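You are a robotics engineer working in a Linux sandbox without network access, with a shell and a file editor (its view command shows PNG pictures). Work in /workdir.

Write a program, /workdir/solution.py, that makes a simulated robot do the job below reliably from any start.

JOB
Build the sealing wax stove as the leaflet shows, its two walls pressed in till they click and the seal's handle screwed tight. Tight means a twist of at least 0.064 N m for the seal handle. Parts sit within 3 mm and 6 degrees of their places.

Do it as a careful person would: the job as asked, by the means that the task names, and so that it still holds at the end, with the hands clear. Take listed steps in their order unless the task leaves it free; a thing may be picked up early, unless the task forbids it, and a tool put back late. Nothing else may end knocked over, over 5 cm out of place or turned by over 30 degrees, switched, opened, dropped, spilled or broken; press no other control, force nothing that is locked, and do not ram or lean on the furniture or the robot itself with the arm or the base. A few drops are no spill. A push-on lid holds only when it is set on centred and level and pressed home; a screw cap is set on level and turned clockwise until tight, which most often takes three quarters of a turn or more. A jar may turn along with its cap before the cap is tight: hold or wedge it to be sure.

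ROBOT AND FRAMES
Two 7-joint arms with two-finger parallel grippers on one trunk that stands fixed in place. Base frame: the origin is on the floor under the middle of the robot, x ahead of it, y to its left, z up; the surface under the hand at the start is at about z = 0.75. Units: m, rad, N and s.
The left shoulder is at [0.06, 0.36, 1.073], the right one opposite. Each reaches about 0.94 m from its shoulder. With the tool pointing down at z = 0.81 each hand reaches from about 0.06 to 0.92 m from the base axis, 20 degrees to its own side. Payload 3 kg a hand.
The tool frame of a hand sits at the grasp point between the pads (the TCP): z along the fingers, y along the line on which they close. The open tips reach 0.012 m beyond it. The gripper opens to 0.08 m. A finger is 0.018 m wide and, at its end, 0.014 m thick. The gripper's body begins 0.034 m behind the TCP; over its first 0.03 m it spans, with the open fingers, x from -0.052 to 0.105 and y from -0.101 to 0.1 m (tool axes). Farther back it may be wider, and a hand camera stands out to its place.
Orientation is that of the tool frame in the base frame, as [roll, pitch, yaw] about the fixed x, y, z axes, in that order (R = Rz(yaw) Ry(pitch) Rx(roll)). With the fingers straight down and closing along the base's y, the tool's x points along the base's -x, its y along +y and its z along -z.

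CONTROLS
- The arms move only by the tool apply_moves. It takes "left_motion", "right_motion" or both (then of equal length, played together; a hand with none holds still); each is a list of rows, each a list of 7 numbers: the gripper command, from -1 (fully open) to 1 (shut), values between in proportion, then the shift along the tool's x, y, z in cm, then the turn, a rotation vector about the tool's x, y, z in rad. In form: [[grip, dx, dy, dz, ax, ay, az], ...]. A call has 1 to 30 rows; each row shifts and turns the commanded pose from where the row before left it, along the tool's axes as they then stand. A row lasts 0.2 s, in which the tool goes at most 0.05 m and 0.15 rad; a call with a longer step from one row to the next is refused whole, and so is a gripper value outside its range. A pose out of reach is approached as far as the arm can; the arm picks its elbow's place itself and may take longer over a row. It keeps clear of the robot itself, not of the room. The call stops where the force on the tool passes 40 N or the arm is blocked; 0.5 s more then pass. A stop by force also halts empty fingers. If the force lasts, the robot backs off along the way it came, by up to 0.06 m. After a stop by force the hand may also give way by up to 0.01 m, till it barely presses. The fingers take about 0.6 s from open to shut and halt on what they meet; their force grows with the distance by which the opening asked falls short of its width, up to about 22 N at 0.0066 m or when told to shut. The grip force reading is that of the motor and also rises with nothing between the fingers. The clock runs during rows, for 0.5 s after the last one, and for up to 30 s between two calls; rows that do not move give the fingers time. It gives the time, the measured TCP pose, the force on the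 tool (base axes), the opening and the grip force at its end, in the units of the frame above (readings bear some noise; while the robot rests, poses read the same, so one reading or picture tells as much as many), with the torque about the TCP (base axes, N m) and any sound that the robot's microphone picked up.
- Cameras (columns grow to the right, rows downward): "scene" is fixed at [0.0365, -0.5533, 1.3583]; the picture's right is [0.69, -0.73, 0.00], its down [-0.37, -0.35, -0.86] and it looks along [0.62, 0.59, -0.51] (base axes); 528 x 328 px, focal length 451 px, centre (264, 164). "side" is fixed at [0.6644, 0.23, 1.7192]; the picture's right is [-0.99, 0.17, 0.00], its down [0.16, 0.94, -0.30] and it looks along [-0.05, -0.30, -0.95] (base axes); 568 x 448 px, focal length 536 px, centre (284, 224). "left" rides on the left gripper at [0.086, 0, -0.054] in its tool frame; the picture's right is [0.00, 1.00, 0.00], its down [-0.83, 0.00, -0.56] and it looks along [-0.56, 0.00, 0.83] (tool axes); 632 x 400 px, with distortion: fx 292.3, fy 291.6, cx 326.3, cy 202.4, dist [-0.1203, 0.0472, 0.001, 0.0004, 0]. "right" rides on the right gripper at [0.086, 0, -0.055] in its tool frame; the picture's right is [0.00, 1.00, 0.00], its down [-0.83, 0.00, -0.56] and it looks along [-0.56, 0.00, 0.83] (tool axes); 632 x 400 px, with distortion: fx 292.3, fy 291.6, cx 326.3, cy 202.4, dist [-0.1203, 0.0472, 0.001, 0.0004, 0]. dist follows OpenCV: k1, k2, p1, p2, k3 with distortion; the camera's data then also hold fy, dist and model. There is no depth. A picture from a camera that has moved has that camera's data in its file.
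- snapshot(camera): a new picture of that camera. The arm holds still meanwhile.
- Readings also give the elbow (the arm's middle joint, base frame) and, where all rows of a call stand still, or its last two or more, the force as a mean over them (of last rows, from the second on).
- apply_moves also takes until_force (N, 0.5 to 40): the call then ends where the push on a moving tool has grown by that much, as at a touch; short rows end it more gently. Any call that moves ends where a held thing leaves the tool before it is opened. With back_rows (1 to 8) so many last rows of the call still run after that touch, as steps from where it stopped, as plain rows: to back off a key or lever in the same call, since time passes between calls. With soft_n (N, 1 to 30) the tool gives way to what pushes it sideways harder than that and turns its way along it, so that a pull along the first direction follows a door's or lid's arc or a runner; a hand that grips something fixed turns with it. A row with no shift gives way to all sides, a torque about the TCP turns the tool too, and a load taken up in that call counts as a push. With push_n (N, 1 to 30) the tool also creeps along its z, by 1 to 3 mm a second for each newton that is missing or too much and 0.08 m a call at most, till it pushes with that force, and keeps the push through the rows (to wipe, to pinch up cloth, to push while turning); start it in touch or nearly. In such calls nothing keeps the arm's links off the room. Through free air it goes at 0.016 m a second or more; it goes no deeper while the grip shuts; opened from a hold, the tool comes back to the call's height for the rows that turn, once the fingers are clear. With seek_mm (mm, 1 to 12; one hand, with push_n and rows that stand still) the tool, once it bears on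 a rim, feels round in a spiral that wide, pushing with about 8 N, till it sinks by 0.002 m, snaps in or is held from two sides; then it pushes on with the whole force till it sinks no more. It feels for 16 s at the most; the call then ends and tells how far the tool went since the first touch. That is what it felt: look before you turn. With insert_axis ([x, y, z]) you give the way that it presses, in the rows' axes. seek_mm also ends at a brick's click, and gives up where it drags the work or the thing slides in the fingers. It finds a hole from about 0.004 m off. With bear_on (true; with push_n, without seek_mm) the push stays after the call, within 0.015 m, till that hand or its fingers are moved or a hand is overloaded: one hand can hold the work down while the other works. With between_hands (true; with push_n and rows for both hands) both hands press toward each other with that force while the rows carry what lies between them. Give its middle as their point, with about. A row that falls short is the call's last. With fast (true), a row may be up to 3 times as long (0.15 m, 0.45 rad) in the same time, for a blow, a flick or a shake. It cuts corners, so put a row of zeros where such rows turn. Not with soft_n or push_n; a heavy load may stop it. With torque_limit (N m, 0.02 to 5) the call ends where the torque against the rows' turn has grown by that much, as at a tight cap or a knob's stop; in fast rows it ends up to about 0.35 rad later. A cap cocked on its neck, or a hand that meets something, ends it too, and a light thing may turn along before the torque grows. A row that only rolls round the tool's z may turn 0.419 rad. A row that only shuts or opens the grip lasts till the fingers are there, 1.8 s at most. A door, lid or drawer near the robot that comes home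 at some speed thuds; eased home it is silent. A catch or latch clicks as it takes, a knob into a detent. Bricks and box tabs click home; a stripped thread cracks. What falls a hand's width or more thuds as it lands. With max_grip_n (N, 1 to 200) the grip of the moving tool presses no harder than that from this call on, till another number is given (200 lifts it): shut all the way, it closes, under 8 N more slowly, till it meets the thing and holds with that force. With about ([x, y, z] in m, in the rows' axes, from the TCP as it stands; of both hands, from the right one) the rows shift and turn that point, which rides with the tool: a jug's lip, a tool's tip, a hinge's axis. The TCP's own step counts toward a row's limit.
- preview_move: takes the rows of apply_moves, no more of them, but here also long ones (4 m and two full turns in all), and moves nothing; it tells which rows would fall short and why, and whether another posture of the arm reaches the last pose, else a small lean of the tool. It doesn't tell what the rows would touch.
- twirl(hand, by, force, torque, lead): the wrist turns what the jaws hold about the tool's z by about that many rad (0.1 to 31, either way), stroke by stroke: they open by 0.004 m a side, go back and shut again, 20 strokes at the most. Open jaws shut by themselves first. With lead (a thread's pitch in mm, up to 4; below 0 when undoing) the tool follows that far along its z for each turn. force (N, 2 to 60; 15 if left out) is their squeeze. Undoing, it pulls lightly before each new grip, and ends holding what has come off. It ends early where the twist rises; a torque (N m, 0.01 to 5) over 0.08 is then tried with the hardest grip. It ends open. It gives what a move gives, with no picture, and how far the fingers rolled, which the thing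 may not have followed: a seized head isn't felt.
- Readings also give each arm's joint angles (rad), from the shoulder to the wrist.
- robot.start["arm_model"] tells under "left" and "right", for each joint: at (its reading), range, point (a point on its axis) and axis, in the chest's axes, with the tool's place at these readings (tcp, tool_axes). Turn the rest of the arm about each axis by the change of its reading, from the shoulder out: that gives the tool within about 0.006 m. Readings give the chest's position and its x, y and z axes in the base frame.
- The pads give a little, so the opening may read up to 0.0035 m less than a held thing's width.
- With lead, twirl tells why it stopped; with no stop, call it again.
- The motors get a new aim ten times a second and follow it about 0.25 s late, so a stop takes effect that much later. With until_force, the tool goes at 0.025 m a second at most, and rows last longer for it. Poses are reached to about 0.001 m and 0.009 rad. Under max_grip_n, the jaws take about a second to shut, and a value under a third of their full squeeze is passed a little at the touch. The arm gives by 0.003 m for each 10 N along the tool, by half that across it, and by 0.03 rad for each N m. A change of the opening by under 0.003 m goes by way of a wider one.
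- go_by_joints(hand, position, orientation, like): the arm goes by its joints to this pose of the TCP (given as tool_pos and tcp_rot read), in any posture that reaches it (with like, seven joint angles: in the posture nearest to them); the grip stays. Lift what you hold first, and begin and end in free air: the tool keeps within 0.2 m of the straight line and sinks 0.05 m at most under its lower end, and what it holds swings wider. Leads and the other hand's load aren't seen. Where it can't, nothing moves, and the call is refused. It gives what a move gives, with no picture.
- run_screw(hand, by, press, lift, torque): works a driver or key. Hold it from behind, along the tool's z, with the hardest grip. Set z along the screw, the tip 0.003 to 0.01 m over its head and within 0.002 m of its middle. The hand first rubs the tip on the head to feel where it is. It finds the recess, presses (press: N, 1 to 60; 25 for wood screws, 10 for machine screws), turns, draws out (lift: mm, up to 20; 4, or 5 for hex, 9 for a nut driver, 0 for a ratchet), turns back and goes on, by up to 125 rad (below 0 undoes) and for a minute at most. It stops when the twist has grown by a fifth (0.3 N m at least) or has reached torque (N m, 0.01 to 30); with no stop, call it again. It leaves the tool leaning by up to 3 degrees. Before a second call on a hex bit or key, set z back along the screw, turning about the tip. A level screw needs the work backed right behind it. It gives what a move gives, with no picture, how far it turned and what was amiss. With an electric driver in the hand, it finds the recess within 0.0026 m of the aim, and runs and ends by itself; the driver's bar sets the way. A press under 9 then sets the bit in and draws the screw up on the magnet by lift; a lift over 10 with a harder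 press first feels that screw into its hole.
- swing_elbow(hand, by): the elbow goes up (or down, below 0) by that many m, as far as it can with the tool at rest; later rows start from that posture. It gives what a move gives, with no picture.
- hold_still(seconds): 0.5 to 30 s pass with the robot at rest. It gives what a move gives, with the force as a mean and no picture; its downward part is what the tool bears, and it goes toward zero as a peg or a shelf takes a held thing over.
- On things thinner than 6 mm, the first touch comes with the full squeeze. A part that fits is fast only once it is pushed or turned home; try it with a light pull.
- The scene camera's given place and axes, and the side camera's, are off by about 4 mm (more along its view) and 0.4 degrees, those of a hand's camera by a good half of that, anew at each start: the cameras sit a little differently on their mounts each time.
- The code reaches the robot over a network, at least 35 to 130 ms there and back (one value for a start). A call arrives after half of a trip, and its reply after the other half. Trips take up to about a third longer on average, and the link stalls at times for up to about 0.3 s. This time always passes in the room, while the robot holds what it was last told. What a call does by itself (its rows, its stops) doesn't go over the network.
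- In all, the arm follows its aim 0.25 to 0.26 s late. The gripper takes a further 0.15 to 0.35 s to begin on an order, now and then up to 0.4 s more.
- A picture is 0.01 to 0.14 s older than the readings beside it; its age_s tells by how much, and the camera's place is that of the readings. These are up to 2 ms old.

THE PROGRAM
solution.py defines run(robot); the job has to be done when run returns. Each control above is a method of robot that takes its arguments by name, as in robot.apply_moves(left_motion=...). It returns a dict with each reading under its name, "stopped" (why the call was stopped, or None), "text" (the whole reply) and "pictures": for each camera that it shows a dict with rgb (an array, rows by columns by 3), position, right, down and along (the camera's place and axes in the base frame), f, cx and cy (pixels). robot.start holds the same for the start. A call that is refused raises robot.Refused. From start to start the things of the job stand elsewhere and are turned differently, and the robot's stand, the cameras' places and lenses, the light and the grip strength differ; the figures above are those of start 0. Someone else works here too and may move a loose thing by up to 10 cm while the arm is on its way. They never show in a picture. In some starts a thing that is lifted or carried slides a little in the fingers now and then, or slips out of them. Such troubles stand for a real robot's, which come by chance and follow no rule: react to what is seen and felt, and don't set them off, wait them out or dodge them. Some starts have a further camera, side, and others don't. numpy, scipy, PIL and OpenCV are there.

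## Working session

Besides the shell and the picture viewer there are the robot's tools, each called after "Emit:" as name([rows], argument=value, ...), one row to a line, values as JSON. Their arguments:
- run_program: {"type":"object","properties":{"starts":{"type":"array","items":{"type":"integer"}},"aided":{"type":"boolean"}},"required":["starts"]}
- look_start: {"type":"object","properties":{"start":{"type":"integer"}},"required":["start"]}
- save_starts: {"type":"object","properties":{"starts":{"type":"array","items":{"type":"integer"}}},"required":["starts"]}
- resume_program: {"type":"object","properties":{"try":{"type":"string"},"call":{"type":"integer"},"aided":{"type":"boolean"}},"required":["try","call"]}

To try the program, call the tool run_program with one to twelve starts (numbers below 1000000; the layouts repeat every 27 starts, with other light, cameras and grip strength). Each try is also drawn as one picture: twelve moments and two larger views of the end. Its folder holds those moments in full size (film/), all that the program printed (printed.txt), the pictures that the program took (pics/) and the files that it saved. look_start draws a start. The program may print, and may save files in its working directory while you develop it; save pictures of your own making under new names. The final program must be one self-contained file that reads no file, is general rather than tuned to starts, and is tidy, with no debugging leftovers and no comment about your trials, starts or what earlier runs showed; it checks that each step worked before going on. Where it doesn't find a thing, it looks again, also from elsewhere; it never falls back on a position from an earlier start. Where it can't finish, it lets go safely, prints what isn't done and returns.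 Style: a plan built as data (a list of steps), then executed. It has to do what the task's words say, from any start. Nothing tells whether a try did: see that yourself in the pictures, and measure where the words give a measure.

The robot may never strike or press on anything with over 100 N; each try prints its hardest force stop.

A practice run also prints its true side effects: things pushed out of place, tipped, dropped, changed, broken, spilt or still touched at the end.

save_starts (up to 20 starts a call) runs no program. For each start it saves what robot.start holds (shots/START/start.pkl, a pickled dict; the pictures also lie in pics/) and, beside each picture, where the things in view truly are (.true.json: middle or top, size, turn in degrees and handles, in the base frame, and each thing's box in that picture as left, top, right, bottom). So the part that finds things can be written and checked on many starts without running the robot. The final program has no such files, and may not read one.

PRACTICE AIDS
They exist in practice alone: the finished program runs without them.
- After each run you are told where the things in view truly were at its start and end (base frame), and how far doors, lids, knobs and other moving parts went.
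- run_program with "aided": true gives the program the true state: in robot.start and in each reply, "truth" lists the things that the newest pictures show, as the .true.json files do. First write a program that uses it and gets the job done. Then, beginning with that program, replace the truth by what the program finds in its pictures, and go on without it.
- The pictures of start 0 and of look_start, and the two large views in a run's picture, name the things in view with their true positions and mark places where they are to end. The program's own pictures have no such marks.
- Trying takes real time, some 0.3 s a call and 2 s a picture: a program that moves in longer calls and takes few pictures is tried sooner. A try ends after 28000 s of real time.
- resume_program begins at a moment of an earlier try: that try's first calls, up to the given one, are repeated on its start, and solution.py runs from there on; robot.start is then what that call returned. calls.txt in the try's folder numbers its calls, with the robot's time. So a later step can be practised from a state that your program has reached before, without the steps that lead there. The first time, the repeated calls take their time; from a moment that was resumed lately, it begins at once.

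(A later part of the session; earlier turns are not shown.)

```bash
cd /workdir; cat src/a_geometry.py src/b_shapes.py src/b_task.py
```

```text
"""Builds the sealing wax stove.

Every part has a measured shape. The hand cameras find each part by fitting its shape to
their pictures, a planner picks a grasp that is free and in reach at both ends, and the part
is felt into its seat and checked there before the next step begins. Units are m, rad and N;
shapes are given in mm.
"""
import collections
import contextlib
import functools
import itertools
import math
import re
from dataclasses import dataclass, field

import cv2
import numpy as np
from scipy.spatial.transform import Rotation

MM = 0.001
DEG = math.pi / 180
X, Y, Z = np.eye(3)


class Trouble(Exception):
    """A step did not go as it should."""


# ---------------------------------------------------------------------------- poses

def pose(position=(0, 0, 0), turn=(0, 0, 0)):
    """A 4 x 4 pose from a position and a rotation vector."""
    matrix = np.eye(4)
    matrix[:3, :3] = cv2.Rodrigues(np.array(turn, float))[0]
    matrix[:3, 3] = position
    return matrix


def inverse(matrix):
    return np.linalg.inv(matrix)


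def carry(matrix, points):
    """Points of a frame, given in the frame in which its pose is given."""
    return points @ matrix[:3, :3].T + matrix[:3, 3]


def turn_of(matrix):
    return Rotation.from_matrix(matrix[:3, :3]).as_rotvec()


def shifted(matrix, shift):
    return pose(shift) @ matrix


def nudged(matrix, shift, turn):
    """The pose shifted, and turned about its own origin, along the outer frame's axes."""
    result = pose(turn=turn) @ matrix
    result[:3, 3] = matrix[:3, 3] + shift
    return result


def length(vector):
    return float(np.linalg.norm(vector))


def dot(a, b):
    return a[..., 0] * b[..., 0] + a[..., 1] * b[..., 1] + a[..., 2] * b[..., 2]


def unit(vectors):
    return vectors / (np.sqrt(dot(vectors, vectors))[..., None] + 1e-12)


def angle_between(a, b):
    return math.acos(np.clip(a @ b, -1, 1))


def apart(a, b):
    """Distance and angle between two poses."""
    return length(a[:3, 3] - b[:3, 3]), length(turn_of(inverse(a) @ b))


def spins(count):
    return [pose(turn=Z * 2 * math.pi * k / count) for k in range(count)]


DOWN = pose(turn=Y * math.pi)


import devtools  # dev
from devtools import log, describe, check  # dev
from a_geometry import *  # dev


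# ---------------------------------------------------------------------------- shapes

def regular(sides):
    """A regular outline whose sides lie at distance 1 from its middle."""
    angles = np.arange(sides) * 2 * math.pi / sides
    return np.c_[np.cos(angles), np.sin(angles)] / math.cos(math.pi / sides)


ROUND, HEXAGON = regular(48), regular(6)


class Solid:
    """A convex outline, scaled to the given size at each of a row of heights."""

    def __init__(self, outline, levels, at=(0, 0), hollow=False):
        self.outline, self.hollow, self.at = outline, hollow, np.array(at) * MM
        self.heights, self.sizes = np.transpose(levels) * MM
        along = np.roll(outline, -1, 0) - outline
        self.sides = along[:, ::-1] * (1, -1) / np.hypot(*along.T)[:, None]
        self.offsets = (self.sides * outline).sum(1)
        self.corners = np.dstack([self.sizes[:, None, None] * outline + self.at,
                                  np.repeat(self.heights[:, None], len(outline), 1)])

    def distance(self, points):
        """Roughly the distance from the surface; below zero inside."""
        x, y, z = points[..., 0] - self.at[0], points[..., 1] - self.at[1], points[..., 2]
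        size = np.interp(z, self.heights, self.sizes)
        result = np.maximum(self.heights[0] - z, z - self.heights[-1])
        if self.outline is ROUND:
            return np.maximum(result, np.hypot(x, y) - size)
        for (nx, ny), offset in zip(self.sides, self.offsets):
            result = np.maximum(result, nx * x + ny * y - size * offset)
        return result

    def edges(self, grain):
        """Rows of (point, direction, normal, normal of the other face) along all edges."""
        corners, after = self.corners, np.roll(self.corners, -1, 1)
        faces = unit(np.cross(after[:-1] - corners[:-1], corners[1:] - corners[:-1]))
        cap = np.broadcast_to(Z, faces[:1].shape)
        capped = np.vstack([-cap, -faces, cap] if self.hollow else [-cap, faces, cap])
        rings = np.stack([corners, after, capped[:-1], capped[1:]], 2)
        ribs = np.stack([corners[:-1], corners[1:], capped[1:-1], np.roll(capped[1:-1], 1, 1)], 2)
        rows = []
        for start, end, one, other in np.vstack([rings, ribs]).reshape(-1, 4, 3):
            count = max(1, round(length(end - start) / grain))
            rows += [(start + (k + 0.5) / count * (end - start), unit(end - start), one, other)
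                     for k in range(count)]
        return np.array(rows)


def block(size_x, size_y, low, high, at=(0, 0), hollow=False):
    outline = np.array([(1, 1), (-1, 1), (-1, -1), (1, -1)]) * (size_x / 2, size_y / 2)
    return Solid(outline, [(low, 1), (high, 1)], at, hollow)


def drum(radius, low, high, at=(0, 0), hollow=False):
    return Solid(ROUND, [(low, radius), (high, radius)], at, hollow)


class Shape:
    """Solids less hollows, with sample points on their edges and on their skin.

    Its colour is that of the coat, except within the solids named as patches.
    """

    def __init__(self, *solids, grain=2.5, coat=None, **patches):
        self.solids, self.coats, self.patches, grain = solids, [coat, *patches], patches, grain * MM
        corners = np.vstack([solid.corners.reshape(-1, 3) for solid in solids])
        low, high = corners.min(0), corners.max(0)
        self.middle, self.radius = (low + high) / 2, length(high - low) / 2

        edges = np.vstack([solid.edges(grain) for solid in solids])
        outside = self.distance(edges[:, 0] + 0.4 * MM * unit(edges[:, 2] + edges[:, 3])) > 0
        self.edges = edges[outside & (self.distance(edges[:, 0]) < 0.2 * MM)]
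        self.sharp = ((self.edges[:, 2] * self.edges[:, 3]).sum(1) < math.cos(35 * DEG)) \
            | (self.coat_at(self.edges[:, 0] + 1e-5 * Z) != self.coat_at(self.edges[:, 0] - 1e-5 * Z))

        ticks = [np.linspace(a + 1e-4, b - 1e-4, 2 + int((b - a) / (1.5 * grain)))
                 for a, b in zip(low, high)]
        cells = np.stack(np.meshgrid(*ticks), -1).reshape(-1, 3)
        cells = cells[abs(self.distance(cells)) < 0.75 * grain]
        normals = unit(np.stack([self.distance(cells + 1e-5 * axis) - self.distance(cells)
                                 for axis in (X, Y, Z)], -1))
        skin = cells - self.distance(cells)[:, None] * normals
        outer = self.distance(skin + 0.5 * MM * normals) > 0
        self.skin, self.normals = skin[outer], normals[outer]
        self.points = np.vstack([self.skin, self.edges[self.sharp, 0]])

    def filled(self):
        """The shape without its hollows."""
        return Shape(*[solid for solid in self.solids if not solid.hollow], grain=self.radius / MM / 24)

    def coat_at(self, points):
        """The index of the colour at each point."""
        result = np.zeros(len(points), int)
        for index, patch in enumerate(self.patches.values(), 1):
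            result[patch.distance(points) <= 0] = index
        return result

    def distance(self, points):
        result = np.full(points.shape[:-1], np.inf)
        for solid in self.solids:
            gap = solid.distance(points)
            result = np.maximum(result, -gap) if solid.hollow else np.minimum(result, gap)
        return result


TABLE_TOP, BOARD_TOP, SLAB_TOP = 0.75, 0.7587, 0.7783
TABLE = Shape(block(3000, 3000, -50, 0), grain=300)
BOARD = Shape(block(560, 220, -8.7, 0), grain=12, coat="blue")
RESTS = Shape(block(70, 30, 0, 8, (-205, -55)), grain=4, coat="wood")
RAILS = Shape(block(82, 30, 0, 10, (-204, 56)), grain=4, coat="wood")
SLAB = Shape(block(196, 100, -19.6, 0),
             block(10.8, 46.8, -8, 0.1, (-79, 0), True), block(10.8, 46.8, -8, 0.1, (-5, 0), True),
             drum(19.7, -5.5, 0.1, (-42, 0), True), drum(16.7, -6, 0.1, (62, 24), True),
             Solid(HEXAGON, [(-6, 13), (0.1, 13)], (62, -24), True), grain=4, coat="grey")
LIGHT = Shape(Solid(ROUND, [(0, 18.2), (16, 19.2)]), white=drum(20, 15.7, 17))
WALL = Shape(block(10, 46, 0, 52), block(7, 19.5, 52, 57.5), coat="walnut")
HOB = Shape(block(96, 50, 0, 4), drum(17.3, -0.1, 4.1, hollow=True),
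            block(8.7, 21.5, -0.1, 4.1, (-37, 0), True), block(8.7, 21.5, -0.1, 4.1, (37, 0), True),
            coat="slate")
PAN = Shape(Solid(ROUND, [(0, 13.4), (11, 16.8)]), drum(20.5, 11, 21), block(7, 26.5, 13.3, 20, (0, -32.2)),
            Solid(ROUND, [(2, 12.3), (10.2, 15), (11.8, 18.3), (21.1, 18.3)], hollow=True),
            coat="copper", walnut=block(9, 27, 12, 21, (0, -34.2)))
PAN_GRIP = Shape(block(7, 24, 13.3, 20, (0, -33.5)), grain=1.5, coat="walnut")
POT = Shape(Solid(ROUND, [(0.3, 15.8), (7, 16), (19, 16), (29, 16)]),
            crimson=drum(17, 0, 7), label=drum(17, 7, 19), tin=drum(17, 28.7, 30))
HEAD = Shape(Solid(HEXAGON, [(1.2, 12.4), (14, 12.4)]), Solid(ROUND, [(14, 3.6), (21, 3.6), (23.2, 2.9)]),
             grain=2, coat="brass")
HANDLE = Shape(Solid(ROUND, [(0, 10.4), (11.5, 10.5), (17.6, 7.3), (26, 7.3), (42, 12.4), (55.7, 12.4),
                             (62, 9)]), coat="maroon")
LEAFLET = Shape(block(420, 60, 0, 292, (0, 30)), grain=12)
LEAFLET_FOOT = Shape(block(420, 1, 0, 50), grain=8, coat="grey")

PALM = Shape(block(56, 204, -100, -34), block(24, 38, -84, -46, (-41, 0)),
             block(37, 29, -82, -45, (92, 0)), block(50, 10, -100, -70, (52, 0)),
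             drum(52, -250, -100), drum(40, -140, -108, (35, 35)), grain=7)
FINGER = Shape(block(18, 15.5, -8, 12, (0, 7.75)), block(19, 20, -16, -8, (0, 12)),
               block(21, 24, -34, -16, (0, 17)), grain=3)


@dataclass
class Body:
    """A shape at a pose."""
    shape: Shape
    pose: np.ndarray

    @property
    def middle(self):
        return carry(self.pose, self.shape.middle)

    @property
    def centred(self):
        return self.pose @ pose(self.shape.middle)

    @property
    def tilt(self):
        return angle_between(self.pose[:3, 2], Z)

    def levelled(self):
        """The body, set upright about its middle."""
        centred = nudged(self.centred, 0, unit(np.cross(self.pose[:3, 2], Z)) * self.tilt)
        return Body(self.shape, centred @ pose(-self.shape.middle))

    def gap_to(self, other):
        """How far this body's skin is from that of another of its shape, whatever their symmetry."""
        gap = abs(other.distance(carry(self.pose, self.shape.points))).max()
        return gap + 2 * MM * length(self.pose[:3, 2] - other.pose[:3, 2])

    def distance(self, points):
        near = np.linalg.norm(points - self.middle, axis=-1) < self.shape.radius + 0.02
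        result = np.full(near.shape, 0.02)
        if near.any():
            result[near] = self.shape.distance(carry(inverse(self.pose), points[near]))
        return result


def hand(tool, opening):
    return [Body(PALM, tool), *fingers(tool, opening)]


def fingers(tool, opening):
    return [Body(FINGER, tool @ side @ pose(Y * opening / 2)) for side in spins(2)]


def points_of(bodies):
    return np.vstack([carry(body.pose, body.shape.points) for body in bodies])


def clearance(points, bodies):
    return min([float(body.distance(points).min()) for body in bodies], default=1.0)


def room(movers, bodies):
    """The least distance between two sets of bodies; beyond 20 mm it is not told exactly."""
    near = [body for body in bodies if body.shape.radius < 0.15
            and any(length(body.middle - mover.middle) < body.shape.radius + mover.shape.radius for mover in movers)]
    return min(clearance(points_of(movers), bodies), clearance(points_of(near), movers) if near else 1.0)
from b_shapes import *  # dev


# ---------------------------------------------------------------------------- the job

@dataclass(frozen=True)
class Grip:
    """A way to close on a part: its width there and the heights between which it is that wide (mm),
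    the step between the bearings at which it works and the first of them (degrees), a handicap,
    and the height of a shoulder that the finger tips must stay above (mm)."""
    width: float
    low: float
    high: float
    every: int = 15
    first: int = 0
    handicap: float = 0
    shoulder: float = -math.inf


@dataclass(frozen=True)
class Kind:
    """What the hands need to know of a part.

    tilts: the tilts at which it can rest, in degrees
    symmetry: in how many ways round it fits its seat
    slack: the tilt, in degrees, from which it settles by itself when let go
    """
    shape: Shape
    tilts: tuple
    symmetry: int
    slack: float
    grips: tuple


SIDE_WALL = Kind(WALL, (0, 90), 2, 0, (Grip(10, 32, 50, 180, 90), Grip(46, 32, 50, 180, 0, 1)))
KINDS = {
    "tea light": Kind(LIGHT, (0, 90), 24, 20, (Grip(38.2, 4, 16),)),
    "first wall": SIDE_WALL,
    "second wall": SIDE_WALL,
    "hob": Kind(HOB, (0,), 2, 10, (Grip(50, 0, 4, 180),)),
    "pan": Kind(PAN, (0, 180, 90), 1, 15, (Grip(41, 11, 21),)),
    "pot": Kind(POT, (0, 90, 180), 24, 20, (Grip(32, 1, 29),)),
    "seal head": Kind(HEAD, (0, 135, 90), 6, 25,
                      (Grip(24.8, 1.2, 14, 60), Grip(7.2, 15, 22, 30, 0, 1, 15.3), Grip(28.6, 1.2, 14, 60, 30, 2))),
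    "seal handle": Kind(HANDLE, (0, 87, 180), 24, 0, (Grip(24.8, 41, 51),)),
}


@dataclass(frozen=True)
class Step:
    """A part, the body that takes it, its place on that body and how deep it sits there (mm),
    how it is made fast (not at all, by a "click" or by a "screw"), and how much of that depth
    it is left to slide by its own weight, since a stiff hand would lever the walls out."""
    part: str
    host: str
    place: tuple
    depth: float
    fastening: str = ""
    slide: float = 0


PLAN = [
    Step("tea light", "slab", (-42, 0, -5.5), 5.5),
    Step("first wall", "slab", (-5, 0, -8), 8, "click"),
    Step("second wall", "slab", (-79, 0, -8), 8, "click"),
    Step("hob", "slab", (-42, 0, 44), 6, slide=5.3),
    Step("pan", "hob", (0, 0, -7), 11, slide=3),
    Step("pot", "slab", (62, 24, -6), 6),
    Step("seal head", "slab", (62, -24, -6), 6),
    Step("seal handle", "seal head", (0, 0, 14.5), 8.5, "screw"),
]
```

```bash
cd /workdir; cat src/c_vision.py src/c_search.py
```

```text
from b_task import *  # dev


# ---------------------------------------------------------------------------- pictures

# Each colour is a stretch in (warmth, redness) with a width, and a range of brightness. All
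# are logarithms, counted from the board's blue in the same picture.
COLOURS = {
    "blue": ((-0.15, -0.02), (0.2, 0.03), 0.06, (-2.0, 0.5)),
    "wood": ((0.98, -0.03), (1.35, -0.05), 0.045, (-1.5, 0.6)),
    "white": ((0.56, -0.02), (0.7, -0.03), 0.06, (0.35, 2.0)),
    "grey": ((0.45, 0.0), (0.72, 0.0), 0.06, (-0.4, 2.0)),
    "tin": ((0.45, 0.0), (0.72, 0.0), 0.06, (0.0, 2.0)),
    "slate": ((0.25, 0.05), (0.55, 0.07), 0.06, (-2.0, -0.2)),
    "walnut": ((0.75, 0.11), (1.12, 0.125), 0.045, (-2.0, -0.1)),
    "maroon": ((0.75, 0.33), (1.6, 0.42), 0.09, (-2.0, 0.3)),
    "crimson": ((0.5, 0.3), (1.6, 1.1), 0.2, (-2.0, 0.3)),
    "label": ((0.7, 0.08), (1.0, 0.4), 0.1, (-0.8, 2.0)),
    "copper": ((0.75, 0.1), (2.9, 0.0), 0.13, (-2.5, 2.0)),
    "brass": ((0.8, -0.14), (2.3, -1.0), 0.14, (-2.5, 2.0)),
}


def sample(image, pixels):
    """The image's values at these pixel positions."""
    flat = np.ascontiguousarray(pixels, np.float32).reshape(-1, 2)
    grid = np.resize(flat, (len(flat) // 1024 + 1, 1024, 2))
    values = cv2.remap(image, grid, None, cv2.INTER_LINEAR, borderMode=cv2.BORDER_REPLICATE)
    return values.reshape(-1, *image.shape[2:])[:len(flat)].reshape(pixels.shape[:-1] + image.shape[2:])


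class View:
    """A picture with its camera; a hand's picture also knows the fingers that it shows."""

    def __init__(self, picture, arm=None):
        self.arm, self.rgb = arm, picture["rgb"]
        self.given = pose(picture["position"])
        self.given[:3, :3] = Rotation.from_matrix(
            np.transpose([picture["right"], picture["down"], picture["along"]])).as_matrix()
        self.focal = float(picture["f"]), float(picture.get("fy", picture["f"]))
        self.centre = float(picture["cx"]), float(picture["cy"])
        self.lens = [float(term) for term in picture.get("dist", [0] * 5)]
        self.tool = arm.tool if arm else None
        self.fingers = fingers(arm.tool, arm.width) if arm else []
        image = cv2.GaussianBlur(self.rgb.astype(np.float32), (0, 0), 0.6)
        image *= 100 / np.median(image.mean(2))
        dx, dy = (cv2.Scharr(image, -1, *order) / 32 for order in ((1, 0), (0, 1)))
        self.slopes = np.dstack([(dx * dx).sum(2), (dx * dy).sum(2), (dy * dy).sum(2)])
        self.likenesses = {}

    def tones(self):
        """Warmth, redness and brightness of each pixel, counted from the board's blue."""
        red, green, blue = cv2.split(np.log(cv2.GaussianBlur(self.rgb.astype(np.float32), (0, 0), 0.7) + 6))
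        tones = np.stack([red - blue, red + blue - 2 * green, green])
        lit = tones[:, green > 3.5]
        board = lit[:, lit[0] < min(-0.25, np.percentile(lit[0], 1.5) + 0.2)]
        return tones - np.float32(np.median(board, 1) if board.size > 3000 else (-0.53, -0.03, 4.7))[:, None, None]

    def likeness(self, colour):
        """How likely each pixel is on a thing of this colour."""
        if colour not in self.likenesses:
            (x0, y0), (x1, y1), width, (dark, bright) = COLOURS[colour]
            x, y, dx, dy = self.tones[0] - x0, self.tones[1] - y0, x1 - x0, y1 - y0
            at = np.clip((x * dx + y * dy) / (dx * dx + dy * dy), 0, 1)
            off = ((x - at * dx) ** 2 + (y - at * dy) ** 2) / width ** 2
            off += ((self.tones[2] - np.clip(self.tones[2], dark, bright)) / 0.15) ** 2
            self.likenesses[colour] = np.exp(-off / 2) / (width * (math.hypot(dx, dy) + 2.5 * width))
        return self.likenesses[colour]

    def cover(self, bodies, grow, flatten=1):
        """The pixels that the bodies cover, with a border of so many pixels added or taken off."""
        mask = np.zeros(self.rgb.shape[:2], np.uint8)
        for body in bodies:
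            points = carry(inverse(self.camera) @ body.pose, body.shape.points * (1, 1, flatten))
            points = points[points[:, 2] > 0.68 * np.hypot(points[:, 0], points[:, 1])]
            if len(points):
                cv2.fillConvexPoly(mask, cv2.convexHull(self.image_of(points).astype(np.int32)), 1)
        change = cv2.dilate if grow > 0 else cv2.erode
        return change(mask, np.ones((2 * abs(grow) + 1,) * 2, np.uint8)) > 0

    def backdrop(self, scene):
        """How likely each pixel is on the known bodies, and which pixels can tell anything."""
        boards = [body for body in scene if body.shape is BOARD]
        known = 0.3 + self.likeness("wood") * ~self.cover(boards, -4, 0) + self.likeness("blue") * len(boards)
        for body in scene:
            if body.shape not in (TABLE, BOARD, LEAFLET):
                coats = [self.likeness(coat) for coat in body.shape.coats if coat]
                known += 4 * sum(coats) * self.cover([body], 3)
        return known, ~self.cover(self.fingers + [body for body in scene if body.shape is LEAFLET], 4)

    @property
    def camera(self):
        return self.given @ self.arm.mount if self.arm else self.given

    def image_of(self, points):
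        """Pixel positions of points given in the camera's frame."""
        depth = np.maximum(points[..., 2], 1e-3)
        x, y = points[..., 0] / depth, points[..., 1] / depth
        k1, k2, p1, p2, k3 = self.lens
        r = np.minimum(x * x + y * y, 4)
        gain = 1 + r * (k1 + r * (k2 + r * k3))
        bent = [x * gain + 2 * p1 * x * y + p2 * (r + 2 * x * x),
                y * gain + 2 * p2 * x * y + p1 * (r + 2 * y * y)]
        return np.stack([f * at + c for f, at, c in zip(self.focal, bent, self.centre)], -1).clip(-1000, 2000)

    def project(self, points):
        return self.image_of(carry(inverse(self.camera), points))

    def holds(self, pixels):
        rows, columns = self.rgb.shape[:2]
        x, y = pixels[..., 0], pixels[..., 1]
        return (x > 6) & (x < columns - 7) & (y > 3) & (y < rows - 4)

    def hidden(self, points, bodies):
        """Which points lie behind one of the bodies or behind a finger."""
        eye = self.camera[:3, 3]
        rays, result = unit(eye - points), np.zeros(len(points), bool)
        for body in bodies + self.fingers:
            along = ((body.middle - points) * rays).sum(1)
            passing = np.linalg.norm(points + along[:, None] * rays - body.middle, axis=1)
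            radius = body.shape.radius
            near = (passing < radius) & (along > -radius) & ~result
            if near.any():
                steps = np.maximum(along[near] - radius, 0)[:, None] \
                    + np.arange(1.5 * MM, min(2 * radius, 0.12), 2 * MM)
                track = points[near, None] + steps[..., None] * rays[near, None]
                result[near] = (body.shape.distance(carry(inverse(body.pose), track)) < -0.25 * MM).any(1)
        return result

    def shows(self, point, scene):
        return bool(self.holds(self.project(point)) and not self.hidden(point[None], scene)[0])

    def outline(self, body, scene):
        """The body's edge samples that this picture should show."""
        edges = body.shape.edges
        sight = unit(carry(inverse(body.pose), self.camera[:3, 3]) - edges[:, 0])
        one, other = (edges[:, 2] * sight).sum(1), (edges[:, 3] * sight).sum(1)
        edges = edges[np.where(body.shape.sharp, np.maximum(one, other) > 0, one * other < 0)]
        points = carry(body.pose, edges[:, 0])
        shown = self.holds(self.project(points))
        return edges[shown][~self.hidden(points[shown], [body] + scene)]

    def trace(self, points, directions):
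        """Pixel positions and picture normals of edges given in the camera's frame."""
        pixels = self.image_of(points)
        x, y = (self.image_of(points + 0.5 * MM * directions) - pixels).T
        return pixels, np.c_[y, -x] / (np.hypot(x, y)[:, None] + 1e-9)

    def soft_slopes(self):
        return cv2.GaussianBlur(self.slopes, (0, 0), 1.2)

    def contrast(self, pixels, normals, soft=False):
        """How steeply the picture changes along the normals, and not across them."""
        xx, xy, yy = np.moveaxis(sample(self.soft_slopes if soft else self.slopes, pixels), -1, 0)
        x, y = normals[..., 0], normals[..., 1]
        along = np.maximum(x * x * xx + 2 * x * y * xy + y * y * yy, 0)
        return np.maximum(np.sqrt(along) - 1.5 * np.sqrt(np.maximum(xx + yy - along, 0)), 0)

    def nearest_edges(self, pixels, normals, reach):
        """How far along each normal the picture has an edge, and how clear that edge is."""
        steps = np.arange(-reach - 2, reach + 2.1, 0.5)
        profile = self.contrast(pixels[:, None] + steps[:, None] * normals[:, None], normals[:, None])
        clear = profile / (profile + 15)
        peaks = (profile >= np.roll(profile, 1, 1)) & (profile >= np.roll(profile, -1, 1))
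        peaks[:, [0, -1]] = False
        merit = peaks * clear * np.exp(-0.5 * (steps / reach) ** 2)
        best = merit.argmax(1)
        top = profile[np.arange(len(best)), best]
        crest = np.maximum(profile - 0.6 * top[:, None], 0) * (abs(steps - steps[best, None]) < 1.6)
        found = merit.max(1) > 0
        return crest @ steps / (crest.sum(1) + 1e-9), found * top ** 2 / (top ** 2 + 25)


def align(shape, views, scene, model, spread, reaches):
    """Finds the numbers for which model(numbers, view), the shape's pose in the camera's frame,
    lays its edges on those of the pictures. Their spread says how far they may be from zero."""
    spread = np.array(spread, float)
    numbers, free = np.zeros(len(spread)), np.flatnonzero(spread)
    for reach in reaches:
        slopes, misses, weights = [], [], []
        for view in views:
            placed = model(numbers, view)
            edges = view.outline(Body(shape, view.camera @ placed), scene)
            pixels, normals = view.trace(carry(placed, edges[:, 0]), edges[:, 1] @ placed[:3, :3].T)
            miss, weight = view.nearest_edges(pixels, normals, reach)
            moved = [view.image_of(carry(model(numbers + 1e-5 * step, view), edges[:, 0]))
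                     for step in np.eye(len(spread))[free]]
            slopes.append(((np.array(moved) - pixels) * normals).sum(2).T / 1e-5)
            misses.append(miss)
            weights.append(weight)
        slopes, misses, weights = np.vstack(slopes), np.hstack(misses), np.hstack(weights)
        step, prior = np.zeros(len(free)), 1 / spread[free] ** 2
        for scale in (reach, reach / 2, reach / 3, reach / 3):
            trust = weights / (1 + ((misses - slopes @ step) / scale) ** 2) / reach ** 2
            step = np.linalg.solve(slopes.T @ (slopes * trust[:, None]) + np.diag(prior),
                                   slopes.T @ (trust * misses) - prior * numbers[free])
        numbers[free] += step
    return numbers


def refine(body, views, scene, spread, reaches=(5, 3, 2, 1.5, 1.5), axes=np.eye(3)):
    """The body, moved so that it fits the pictures; spread is for shifts and turns about the axes."""
    centred, back = body.centred, pose(-body.shape.middle)

    def moved(numbers):
        return nudged(centred, axes @ numbers[:3], axes @ numbers[3:]) @ back

    def model(numbers, view):
        return inverse(view.camera) @ moved(numbers)

    return Body(body.shape, moved(align(body.shape, views, scene, model, spread, reaches)))


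def support(body, views, scene):
    """The share of the body's edges that the pictures show where they should be."""
    shares = []
    for view in views:
        edges, placed = view.outline(body, scene), inverse(view.camera) @ body.pose
        pixels, normals = view.trace(carry(placed, edges[:, 0]), edges[:, 1] @ placed[:3, :3].T)
        miss, weight = view.nearest_edges(pixels, normals, 1.5)
        shares.append(weight / (1 + (miss / 0.9) ** 4))
    shares = np.hstack(shares)
    return shares.sum() / (len(shares) + 5)
from c_vision import *  # dev


# ---------------------------------------------------------------------------- searching

CHANCE = np.random.default_rng(0)
MARKS = ("white", "slate", "walnut", "maroon", "crimson", "copper", "brass")
SURE, LIKELY = 0.5, 0.33
FREE_SPREAD = np.array([4 * MM, 4 * MM, 2 * MM, 0.15, 0.15, 0.25])
LEVEL_SPREAD = FREE_SPREAD * (1, 1, 1, 0, 0, 1)


def grid(frame, x_range, y_range, step=4 * MM):
    """Points that fill a rectangle in the plane of a frame."""
    x, y = np.meshgrid(np.arange(*x_range, step), np.arange(*y_range, step))
    return carry(frame, np.dstack([x, y, 0 * x]))


def spread_out(turns, vectors, middles=None):
    """Each vector under each rotation, shifted by that rotation's middle if there is one."""
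    result = (np.float32(turns).reshape(-1, 3) @ np.float32(vectors).T).reshape(len(turns), 3, -1)
    return (result if middles is None else result + np.float32(middles)[..., None]).transpose(0, 2, 1)


def ground(points, scene):
    """The height of table, board, rests or slab under each point."""
    heights = np.full(points.shape[:-1], TABLE_TOP, np.float32)
    for body in scene:
        if body.shape in (BOARD, RESTS, SLAB):
            half = body.shape.solids[0].corners[-1, 0] - body.shape.middle
            back, top = np.float32(inverse(body.centred)), body.middle[2] + half[2]
            x, y = (abs(dot(points, row) + row[3]) for row in back[:2])
            heights[(x < half[0]) & (y < half[1]) & (heights < top)] = top
    return heights


class Finder:
    """Looks for one shape in some pictures, by its colours, its edges and the ways it can rest.

    Many trial poses are rated at once, each given by the shape's middle and a rotation matrix.
    """

    def __init__(self, shape, views, scene, samples=200):
        self.shape, self.views, self.scene = shape, views, scene
        self.backdrop = functools.cache(lambda view: view.backdrop(scene))
        self.evidence = functools.cache(self.evidence)
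        hull = shape if shape is HOB else shape.filled
        chosen = CHANCE.permutation(np.flatnonzero([shape.coats[k] is not None for k in shape.coat_at(hull.skin)]))[:samples]
        self.skin, self.normals = hull.skin[chosen] - shape.middle, hull.normals[chosen]
        self.coat_of = shape.coat_at(hull.skin[chosen])
        self.rim = CHANCE.permutation(hull.points)[:350] - shape.middle
        chosen = CHANCE.permutation(len(shape.edges))[:400]
        self.edges, self.sharp = shape.edges[chosen], shape.sharp[chosen]

    def evidence(self, view):
        """For each coat a map, from -1 where the known bodies explain a pixel better than that
        coat does, to 1 where it is the other way round."""
        known, telling = self.backdrop(view)
        own = [view.likeness(coat) + 0.3 if coat else known for coat in self.shape.coats]
        least = [0 if coat == "tin" else -1 for coat in self.shape.coats]
        return np.dstack([(coat - known) / (coat + known) * telling for coat in own]).clip(least).astype(np.float32)

    def spots(self, places, count=3):
        """The places of a grid at which a patch of the shape's own colour lies, best first."""
        colour = next(filter(None, self.shape.coats))
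        heat, seen = np.zeros((2, *places.shape[:2]))
        for view in self.views:
            known, telling = self.backdrop(view)
            others = sum(view.likeness(other) for other in MARKS if other != colour)
            share = np.float32(view.likeness(colour) / (view.likeness(colour) + others + known) * telling)
            size = round(0.022 * view.focal[0] / (view.camera[2, 3] - BOARD_TOP))
            patch = cv2.blur(cv2.blur(share, (size, size)), (size // 2,) * 2) - cv2.blur(share, (4 * size,) * 2)
            pixels = view.project(places)
            shown = view.holds(pixels) * sample(np.float32(telling), pixels)
            heat += sample(patch, pixels) * shown
            seen += shown
        heat /= seen + 0.5
        peaks = (heat == cv2.dilate(heat, np.ones((9, 9)))) & (heat > max(0.02, 0.3 * heat.max()))
        self.heat = np.sort(heat[peaks])[::-1]  # dev
        return places[peaks][np.argsort(-heat[peaks])[:count]]

    def colour_fit(self, views, middles, turns):
        """For each pose the evidence within the shape's outline, and the size of that outline."""
        evidence, size = np.zeros((2, len(middles)))
        for view in views:
            back = inverse(view.camera)
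            turned = back[:3, :3] @ turns
            points = spread_out(turned, self.skin, carry(back, middles))
            pixels = view.image_of(points)
            facing = np.maximum(-dot(spread_out(turned, self.normals), unit(points)), 0) * view.holds(pixels)
            maps = np.atleast_3d(sample(self.evidence(view), pixels))
            evidence += (maps[:, np.arange(len(self.skin)), self.coat_of] * facing).mean(1)
            size += facing.mean(1)
        return evidence, size

    def edge_fit(self, views, middles, turns):
        """For each pose how clear the pictures' edges are along those that face the cameras."""
        clear, count = np.zeros((2, len(middles)))
        for view in views:
            back = inverse(view.camera)
            turned = back[:3, :3] @ turns
            points = spread_out(turned, self.edges[:, 0] - self.shape.middle, carry(back, middles))
            sight = -unit(points)
            one, other = (dot(spread_out(turned, self.edges[:, k]), sight) for k in (2, 3))
            shown = np.where(self.sharp, np.maximum(one, other) > 0, abs(one + other) < 0.35)
            pixels, normals = view.trace(points[shown], spread_out(turned, self.edges[:, 1])[shown])
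            contrast = view.contrast(pixels, normals, soft=True) * view.holds(pixels)
            clear += np.bincount(shown.nonzero()[0], contrast / (contrast + 5), len(middles))
            count += shown.sum(1)
        return clear / (count + 5)

    def gaps(self, middles, turns):
        """For each pose the heights of the shape's points over the ground."""
        points = spread_out(turns, self.rim, middles)
        return points[..., 2] - ground(points, self.scene)

    def unrest(self, middles, turns):
        """For each pose, from 0 to 1, how far it is from resting on the ground."""
        gaps = self.gaps(middles, turns)
        lowest = np.argsort(gaps, axis=1)[:, :70]
        gaps, spokes = np.take_along_axis(gaps, lowest, 1), self.rim[lowest] @ turns.transpose(0, 2, 1)
        props = ROUND[::6] @ spokes[..., :2].transpose(0, 2, 1) > -1.5 * MM
        rocking = np.where(props, gaps[:, None], gaps[:, None, -1:]).min(2).max(1)
        return 1 - np.exp(-np.maximum(np.maximum(-gaps[:, 2], 0) + np.maximum(rocking, 0) - MM, 0) / (4 * MM))

    def climb(self, rate, middles, turns, spread, axes=np.eye(3), keep=14, brood=24):
        """Improves the best of the poses by small random shifts and turns about the axes.
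        Gives the few best bodies that differ from each other."""
        best = np.argsort(-rate(middles, turns))[:keep]
        middles, turns = middles[best], turns[best]
        for scale in np.geomspace(0.8, 0.12, 10):
            change = CHANCE.normal(size=(len(middles), brood, 6)) * spread * scale
            change[:, 0] = 0
            shift, turn = (change.reshape(-1, 2, 3) @ axes.T).transpose(1, 0, 2)
            middles = np.repeat(middles, brood, 0) + shift
            turns = Rotation.from_rotvec(turn).as_matrix() @ np.repeat(turns, brood, 0)
            scores = rate(middles, turns).reshape(-1, brood)
            best = (scores.argmax(1) + brood * np.arange(len(scores)))[np.argsort(-scores.max(1))]
            middles, turns = middles[best], turns[best]
        bodies = []
        for middle, turn in zip(middles, turns):
            body = Body(self.shape, pose(middle - turn @ self.shape.middle))
            body.pose[:3, :3] = turn
            if len(bodies) < 3 and all(body.gap_to(other) > 2.5 * MM for other in bodies):
                bodies.append(body)
        return bodies

    def sweep(self, body, scatter, spread, axes=np.eye(3), colours=1.0, edges=2.0):
        """The few best bodies among those scattered round this one, whether they rest or not."""
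        shift, turn = ((CHANCE.normal(size=(600, 6)) * scatter).reshape(-1, 2, 3) @ axes.T).transpose(1, 0, 2)
        middles, turns = body.middle + shift, Rotation.from_rotvec(turn).as_matrix() @ body.pose[:3, :3]
        size = self.colour_fit(self.views, middles[:50], turns[:50])[1].mean() + 0.02

        def rate(middles, turns):
            score = colours * self.colour_fit(self.views, middles, turns)[0] / size if colours else 0
            return score + (edges * self.edge_fit(self.views, middles, turns) if edges else 0)

        return self.climb(rate, middles, turns, spread, axes)

    def nearest_views(self, point):
        """The three nearest of the pictures that show the point."""
        views = [view for view in self.views if view.shows(point, self.scene)]
        return sorted(views, key=lambda view: length(view.camera[:3, 3] - point))[:3]

    def merit(self, body):
        """How well colours and edges bear the body out, from 0 to 1."""
        views = self.nearest_views(body.middle)
        if not views:
            return 0.0
        evidence, size = self.colour_fit(views, body.middle[None], body.pose[None, :3, :3])
        rims = [view.cover([body], 9) & ~view.cover([body], 3) for view in views]
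        spill = np.hstack([[0], *(self.evidence(view)[rim].max(1).clip(0) for view, rim in zip(views, rims))]).mean()
        self.spill = spill  # dev
        return math.sqrt(max(0, evidence[0] / (size[0] + 0.02) - 2 * max(0, spill - 0.12)) * support(body, views, self.scene))

    def polish(self, body):
        """The body fitted to the edges; one that stands almost upright is set level."""
        views = self.nearest_views(body.middle)
        if views:
            body = refine(body, views, self.scene, FREE_SPREAD, (3, 2, 1.5))
            if body.tilt < 6 * DEG:
                body = refine(body.levelled(), views, self.scene, LEVEL_SPREAD, (2, 1.5))
        return body

    def trials(self, place, tilt, count):
        """Poses near the place that touch the ground, at about this tilt."""
        lean = CHANCE.normal(size=(count, 3)) * (1, 1, 0) * CHANCE.choice([0, 0.35], (count, 1))
        angles = np.c_[CHANCE.uniform(0, 360, count), np.full(count, tilt), 30 * CHANCE.integers(0, 12, count)]
        turns = (Rotation.from_rotvec(lean) * Rotation.from_euler("ZXZ", angles, degrees=True)).as_matrix()
        middles = place + CHANCE.normal(size=(count, 3)) * self.shape.radius * (0.3, 0.3, 0)
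        middles[:, 2] -= self.gaps(middles, turns).min(1)
        return middles, turns

    def spin(self, pan, views):
        """The pan, spun about its axis till its grip lies where the pictures show it."""
        grip, poses = Finder(PAN_GRIP, views, self.scene), pan.pose @ np.array(spins(120))
        trials = poses[:, :3] @ [*PAN_GRIP.middle, 1], poses[:, :3, :3]
        evidence, size = grip.colour_fit(views, *trials)
        return Body(PAN, poses[np.argmax(evidence / (size + 0.02) + grip.edge_fit(views, *trials))])

    def confirm(self, body):
        """The body fitted to the pictures, and its merit, which is less if it can't rest so."""
        views = self.nearest_views(body.middle)
        body = self.polish(self.spin(body, views) if self.shape is PAN and views else body)
        unrest = self.unrest(body.middle[None], body.pose[None, :3, :3])[0]
        return body, self.merit(body) * (1 - 0.25 * unrest) - 0.01 * body.tilt

    def search(self, places, tilts):
        for place in self.spots(places):
            yield self.fit(place, tilts)

    def fit(self, place, tilts):
        """The best fitting body near the place, resting at about one of the tilts, and its merit."""
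        views, found = self.nearest_views(place), []
        for tilt in tilts if views else ():
            middles, turns = self.trials(place, tilt, 1500)
            evidence, sizes = self.colour_fit(views, middles, turns)
            size = sizes.mean() + 0.02
            best = np.argsort(0.3 * self.unrest(middles, turns) - evidence / size)[:300]

            def rate(middles, turns):
                return self.colour_fit(views, middles, turns)[0] / size \
                    + 2 * self.edge_fit(views, middles, turns) - 0.3 * self.unrest(middles, turns)

            for body in self.climb(rate, middles[best], turns[best], FREE_SPREAD):
                found.append(self.confirm(body))
            if max(merit for _, merit in found) > SURE + 0.06:
                break
        return max(found, key=lambda each: each[1], default=(None, 0.0))
```

```bash
cd /workdir; cat src/d_arm.py src/e_bench.py src/devtools.py
```

```text
from b_task import *  # dev


# ---------------------------------------------------------------------------- arms

CRUISE = TABLE_TOP + 0.098


class Listener:
    """Passes calls on to the robot and keeps the sounds that their replies tell of."""

    def __init__(self, robot):
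        self.robot, self.start, self.sounds = robot, robot.start, []

    def __getattr__(self, control):
        def call(**arguments):
            try:
                reply = getattr(self.robot, control)(**arguments)
            except self.robot.Refused as refusal:
                raise Trouble(f"{control} was refused: {refusal}") from refusal
            for line in reply["text"].splitlines():
                if line.startswith("heard"):
                    self.sounds += re.findall(r"[a-z]+", line)[1:]
            return reply
        return call


class Arm:
    """One arm: its readings, its kinematics and its plain moves."""

    LEAST_BEND = 0.75

    def __init__(self, robot, side):
        self.robot, self.side = robot, side
        self.outward = 1 if side == "left" else -1
        model = robot.start["arm_model"][side]
        chest = pose(robot.start["chest position"])
        chest[:3, :3] = np.transpose(robot.start["chest axes"])
        self.zero = np.array(model["at"])
        self.points = carry(chest, np.array(model["point"]))
        self.axes = unit(np.array(model["axis"]) @ chest[:3, :3].T)
        self.low, self.high = np.transpose(model["range"]) + [[0.12], [-0.12]]
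        self.low[3] = self.LEAST_BEND
        self.opening = 0.08
        self.mount = np.eye(4)
        self.held = None
        self.note(robot.start)
        self.first_tool = self.tool

    def note(self, reply):
        self.reply = reply
        self.tool = pose(reply[self.side + "_tool_pos"])
        self.tool[:3, :3] = Rotation.from_euler("xyz", reply[self.side + "_tcp_rot"]).as_matrix()
        self.joints = np.array(reply[self.side + "_joint angles"])
        self.force = np.array(reply[self.side + "_force"])
        self.width = reply[self.side + "_gripper_width"]
        return reply

    def load(self, tool):
        """The held part, if there is one, as it would be with the tool at this pose."""
        return [Body(self.held.shape, tool @ self.held.pose)] if self.held else []

    def hand_points(self, tool):
        return points_of(hand(tool, max(self.opening, self.width)) + self.load(tool))

    def raised(self, tool):
        """The pose, lifted till hand and load are above all loose things."""
        return shifted(tool, Z * max(0, CRUISE - self.hand_points(tool)[:, 2].min()))

    def forward(self, joints):
        """The tool's pose at these joint angles, and its Jacobian."""
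        chain, points, axes = np.eye(4), np.empty((7, 3)), np.empty((7, 3))
        for k, angle in enumerate(joints - self.zero):
            points[k], axes[k] = carry(chain, self.points[k]), chain[:3, :3] @ self.axes[k]
            link = pose(turn=self.axes[k] * angle)
            link[:3, 3] = self.points[k] - link[:3, :3] @ self.points[k]
            chain = chain @ link
        tool = chain @ self.first_tool
        return tool, np.hstack([np.cross(axes, tool[:3, 3] - points), axes]).T

    def posture(self, goal):
        """Elbow-up joint angles that reach the pose with some room to spare, or None."""
        reach = goal[:3, 3] - 0.2 * goal[:3, 2] - self.points[0]
        if length(reach) > 0.84:
            return None
        heading = -self.outward * math.atan2(reach[1], reach[0])
        joints = np.array([heading, 0.4, 0.0, 1.8, 0.0, 1.0, 0.0])
        tool, _ = self.forward(joints)
        roll = -self.outward * turn_of(inverse(tool) @ goal)[2]
        joints[6] = (roll - self.low[6] + 0.4) % (2 * math.pi) + self.low[6] - 0.4
        for _ in range(40):
            joints = np.clip(joints, self.low, self.high)
            tool, jacobian = self.forward(joints)
            miss = np.r_[goal[:3, 3] - tool[:3, 3], turn_of(goal @ inverse(tool))]
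            if length(miss) < 1e-3:
                return joints
            spread = jacobian.T @ np.linalg.inv(jacobian @ jacobian.T + 1e-4 * np.eye(6))
            wish = -0.5 * joints * [0, 0, 1, 0, 0.3, 0, 0]
            step = spread @ (miss - jacobian @ wish) + wish
            joints = joints + step * min(1.0, 0.5 / length(step))
        return None

    def bearing(self, tool):
        """The tool's position, its lean, and its yaw as counted within the wrist's range."""
        lean = unit(np.cross(-Z, tool[:3, 2])) * angle_between(-Z, tool[:3, 2])
        yaw = turn_of(pose(turn=-lean) @ tool @ DOWN)[2]
        reach = tool[:3, 3] - self.points[0]
        middle = math.atan2(reach[1], reach[0]) - self.outward * math.pi / 4
        return np.r_[tool[:3, 3], lean, middle + (yaw - middle + math.pi) % (2 * math.pi) - math.pi]

    def path(self, stations, pace=0.045):
        """One pose for each row on the way from here through the stations, with a halt at each."""
        poses = []
        for a, b in itertools.pairwise(map(self.bearing, [self.tool, *stations])):
            change = b - a
            count = math.ceil(max(length(change[:3]) / pace, (length(change[3:6]) + abs(change[6])) / 0.14))
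            for at in np.linspace(a, b, count + 1)[1:]:
                poses.append(pose(at[:3], at[3:6]) @ pose(turn=Z * at[6]) @ DOWN)
            poses += poses[-1:] * (length(change) > 5 * MM)
        return poses

    def rows(self, poses, still=0):
        steps = [inverse(a) @ b for a, b in itertools.pairwise([self.tool, *poses])] + [np.eye(4)] * still
        return [[1 - self.opening / 0.04, *map(float, step[:3, 3] * 100), *map(float, turn_of(step))]
                for step in steps]

    def play(self, rows, **options):
        """Runs the rows and tells why they were stopped, if they were."""
        for first in range(0, len(rows), 30):
            reply = self.note(self.robot.apply_moves(**{self.side + "_motion": rows[first:first + 30]}, **options))
            if reply["stopped"]:
                return reply["stopped"]
        return None

    def glide(self, goal, pace=0.02, **options):
        """Goes straight to a pose near by and tells why it was stopped, if it was."""
        return self.play(self.rows(self.path([goal], pace), still=1), **options)

    def settle(self, goal):
        """Corrects the pose till it is close to the goal."""
        for _ in range(4):
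            if length((self.tool - goal)[:2, 3]) > 0.45 * MM or apart(self.tool, goal)[1] > 0.5 * DEG:
                self.glide(nudged(goal, 0.3 * (self.tool - goal)[:3, 3], (0, 0, 0)))

    def can_follow(self, poses):
        rows = self.rows(poses)[:30]
        return not rows or "short" not in self.robot.preview_move(**{self.side + "_motion": rows})["text"]

    def set_opening(self, opening, **options):
        self.opening = min(opening, 0.08)
        self.play(self.rows([], still=1), **options)
from c_search import *  # dev
from d_arm import *  # dev


# ---------------------------------------------------------------------------- moving about

EYE = np.array([0.086, 0, -0.054])


class Bench:
    """What is known to stand on the table, and the ways in which the hands move over it."""

    def __init__(self, robot):
        self.robot = robot
        self.arms = [Arm(robot, "left"), Arm(robot, "right")]
        self.bodies = {"table": Body(TABLE, pose(Z * TABLE_TOP))}
        self.heading = 0.0

    def scene(self, *without):
        return [body for name, body in self.bodies.items() if name not in without]

    def nearest_arm(self, point):
        return min(self.arms, key=lambda arm: length(arm.points[0] - point))

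    def gap(self, arm, tool):
        return clearance(arm.hand_points(tool), self.scene())

    def is_free(self, arm, poses, margin):
        points = arm.hand_points(np.eye(4))[::2]
        return all(clearance(carry(tool, points), self.scene()) > margin for tool in poses)

    def route(self, arm, goal):
        """A way to the goal, up, across and down, that is clear of all that is known."""
        forward = pose(turn=Z * self.heading)[:3, 0]
        first, last = arm.raised(arm.tool), arm.raised(goal)
        margin = min(6 * MM, self.gap(arm, first) - MM)
        for rise, back in ((0, 0), (0.03, 0), (0.06, 0), (0.06, 0.06), (0.1, 0.12)):
            detour = [shifted(end, Z * rise - forward * back) for end in (first, last)]
            if self.is_free(arm, arm.path([first, *detour, last], 0.02)[len(arm.path([first], 0.02)):], margin):
                return arm.path([first, *detour, last, goal])
        raise Trouble(f"no free way for the {arm.side} hand")

    def travel(self, arm, goal):
        """Takes the hand to a pose in free air."""
        for other in self.arms:
            if other is not arm and length((other.tool - goal)[:2, 3]) < 0.42:
                self.park(other)
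        for attempt in range(3):
            if attempt == 1:
                arm.note(self.robot.swing_elbow(hand=arm.side, by=0.3))
            if attempt == 2:
                self.unwind(arm)
            poses = self.route(arm, goal)
            if attempt == 2 or arm.can_follow(poses):
                stopped = arm.play(arm.rows(poses, still=1))
                if stopped:
                    raise Trouble(f"the {arm.side} hand was stopped on its way: {stopped}")
                distance, angle = apart(arm.tool, goal)
                if distance < 8 * MM and angle < 3 * DEG:
                    return
        raise Trouble(f"the {arm.side} hand does not get to its place")

    def rest_pose(self, arm):
        return pose((0.40, arm.outward * 0.46, TABLE_TOP + 0.27)) @ DOWN

    def unwind(self, arm):
        """Brings the arm back to its plain posture, away from the work."""
        rest = self.rest_pose(arm)
        clear = shifted(arm.tool, (min(0, 0.45 - arm.tool[0, 3]), 0, max(0, rest[2, 3] - arm.tool[2, 3])))
        arm.play(arm.rows(arm.path([arm.raised(arm.tool), clear])))
        arm.note(self.robot.go_by_joints(
            hand=arm.side, position=rest[:3, 3].tolist(), like=arm.posture(rest).tolist(),
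            orientation=Rotation.from_matrix(rest[:3, :3]).as_euler("xyz").tolist()))

    def park(self, arm):
        rest = self.rest_pose(arm)
        if apart(arm.tool, rest)[0] > 0.05:
            try:
                arm.play(arm.rows(self.route(arm, rest)))
            except Trouble:
                self.unwind(arm)

    def vantage(self, arm, target, height=0.14, aside=0.0, turn=0.0):
        """A free pose in reach from which the hand's camera sees the target, or None."""
        offsets = (0.62, 0), (0.85, 0), (1.05, 8), (1.3, 18), (1.7, 28)
        for share, (back, pitch) in itertools.product((1, 0.5, 0), offsets):
            tool = pose(target, Z * (self.heading + share * turn)) \
                @ pose((-back * height, aside, height), -Y * pitch * DEG) @ DOWN @ pose(-EYE)
            tool = arm.raised(tool)
            if self.gap(arm, tool) > 12 * MM and arm.posture(tool) is not None:
                return tool
        return None

    def snap(self, arm):
        return View(self.robot.snapshot(camera=arm.side)["pictures"][arm.side], arm)

    def look(self, arm, target, stands):
        """Pictures of the target from those of the stands (height, aside, turn) that can be reached."""
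        views = []
        if not arm.held:
            arm.opening = 0.08
        for stand in stands:
            tool = self.vantage(arm, target, *stand)
            if tool is not None:
                self.travel(arm, tool)
                views.append(self.snap(arm))
        return views
"""practice-only helpers: logging, truth comparison, state saving"""
import math, time, pickle, os, numpy as np
DEG=math.pi/180
class G: robot=None; file=None; calls=0; clock=0; truth={}; snaps=0; quiet=False; views=[]; part=None
def log(*words):
    line=' '.join(map(str,words))
    if G.file: G.file.write('%6.1f c%d s%d %s\n'%(G.clock,G.calls,G.snaps,line)); G.file.flush()
    elif not G.quiet: print(line)
def describe(b):
    P=getattr(b,'pose',b)
    return '(%.1f %.1f %.1f) T%.1f y%.1f'%(*(P[:3,3]*1000),math.acos(np.clip(P[2,2],-1,1))/DEG,math.atan2(P[1,0],P[0,0])/DEG)
NAMES={'tea light':'tea light','hob':'hob plate','pan':'melting pan','pot':'wax bead pot','seal head':'six-sided seal head','seal handle':'seal handle','first wall':'side wall','second wall':'side wall','slab':'stone slab'}
def check(name,body):
    ts=G.truth.get(NAMES[name])
    if ts:
        t=min(ts,key=lambda t:np.linalg.norm(body.middle-t['centre']))
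        log('    TRUTH',name,'err',((body.middle-t['centre'])*1000).round(1),'tilt %.0f/%s yaw %.0f/%s'%(body.tilt/DEG,t['tilt'],math.atan2(body.pose[1,0],body.pose[0,0])/DEG,t['yaw']))
class Spy:
    def __init__(s,robot):
        s._r=robot; s.start=robot.start; prime(s); s.Refused=robot.Refused; G.file=open('log.txt','w'); G.clock=robot.start.get('clock',0); s.last={}
    def __getattr__(s,n):
        f=getattr(s._r,n)
        def call(**k):
            r=f(**k); G.calls+=1; G.clock=r.get('clock',G.clock)
            if r.get('truth'):
                new={}
                for t in r['truth']: new.setdefault(t['name'],[]).append(t)
                G.truth=new
            if n=='snapshot':
                G.snaps+=1; side=k['camera']
                if 'heard' in r['text']: log('   snapshot',[l for l in r['text'].splitlines() if l.startswith('heard')])
                pickle.dump(dict(picture=r['pictures'][side],truth=r.get('truth'),last=s.last,side=side),open('snap%03d.pkl'%G.snaps,'wb'))
            elif n!='preview_move':
                s.last={a:b for a,b in r.items() if a not in('pictures','truth')}
                heard=[l for l in r['text'].splitlines() if l.startswith('heard')]
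                opts={a:b for a,b in k.items() if not a.endswith('_motion')}
                if heard or r['stopped'] or opts:
                    side=k.get('hand') or ('left' if 'left_motion' in k else 'right')
                    log('   >',n[:5],side[0],{a:(np.round(b,2).tolist() if isinstance(b,list) else b) for a,b in opts.items() if a!='hand'},heard or '',(r['stopped'] or '').split(';')[0].replace('stopped in ','').replace('the force on the tool changed by as much as was asked','touch').replace(' (right hand)','').replace(' (left hand)',''),'z%.1f'%(r[side+'_tool_pos'][2]*1000),'F',r[side+'_force'],'M',r[side+'_torque'],'w%.1f'%(r[side+'_gripper_width']*1000))
                    if n in('twirl',): log('      ',' | '.join(l for l in r['text'].splitlines() if not l.startswith(('left_','right_','chest','clock')))[:600])
            elif 'short' in r['text']: log('   preview:',r['text'][:200].replace('\n',' '))
            return r
        return call
def keep(builder,tag):
    b=builder.bench
    state=dict(bodies={n:x.pose for n,x in b.bodies.items()},mounts=[a.mount for a in b.arms],seated=list(builder.lookout.seated),heading=b.heading,calls=G.calls,openings=[a.opening for a in b.arms],
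               model=[(a.zero,a.points,a.axes,a.low,a.high,a.first_tool) for a in b.arms],held=builder.arm.held and builder.arm.held.pose,held_name=G.part,arm=b.arms.index(builder.arm))
    pickle.dump(state,open('state%03d.pkl'%G.calls,'wb')); log('STATE',tag,'call',G.calls,'cpu %.0f'%time.process_time())
import json
CONF=json.load(open('/workdir/dev/conf.json')) if os.path.exists('/workdir/dev/conf.json') else {}
G.stop=CONF.get('stop',False)
def prime(robot):
    """on a resumed try, fill robot.start with what Arm needs"""
    if 'arm_model' in robot.start and not CONF.get('resume'): return
    first=pickle.load(open('/workdir/shots/0/start.pkl','rb'))
    robot.start=dict(robot.start); robot.start.setdefault('arm_model',first['arm_model'])
    for k in('chest position','chest axes'): robot.start.setdefault(k,first[k])
def restore(builder,g):
    if not CONF.get('resume'): return False
    st=pickle.load(open('/workdir/runs/%s/state%03d.pkl'%tuple(CONF['resume']),'rb')); b=builder.bench
    shapes=dict(table='TABLE',board='BOARD',rests='RESTS',rails='RAILS',slab='SLAB',leaflet='LEAFLET')
    shape=lambda n:g[shapes[n]] if n in shapes else g['KINDS'][n].shape
    for n,p in st['bodies'].items(): b.bodies[n]=g['Body'](shape(n),p)
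    for a,m,o,k in zip(b.arms,st['mounts'],st['openings'],st['model']):
        a.mount,a.opening=m,o; a.zero,a.points,a.axes,a.low,a.high,a.first_tool=k
    builder.lookout.seated[:]=st['seated']; b.heading=st['heading']; G.calls=st['calls']; builder.arm=b.arms[st.get('arm',0)]
    if st['held'] is not None: builder.arm.held=g['Body'](shape(st['held_name']),st['held'])
    if CONF.get('hook'): exec(open(CONF['hook']).read(),dict(g,builder=builder,B=builder,bench=b,arm=builder.arm,robot=builder.robot))
    return True
```

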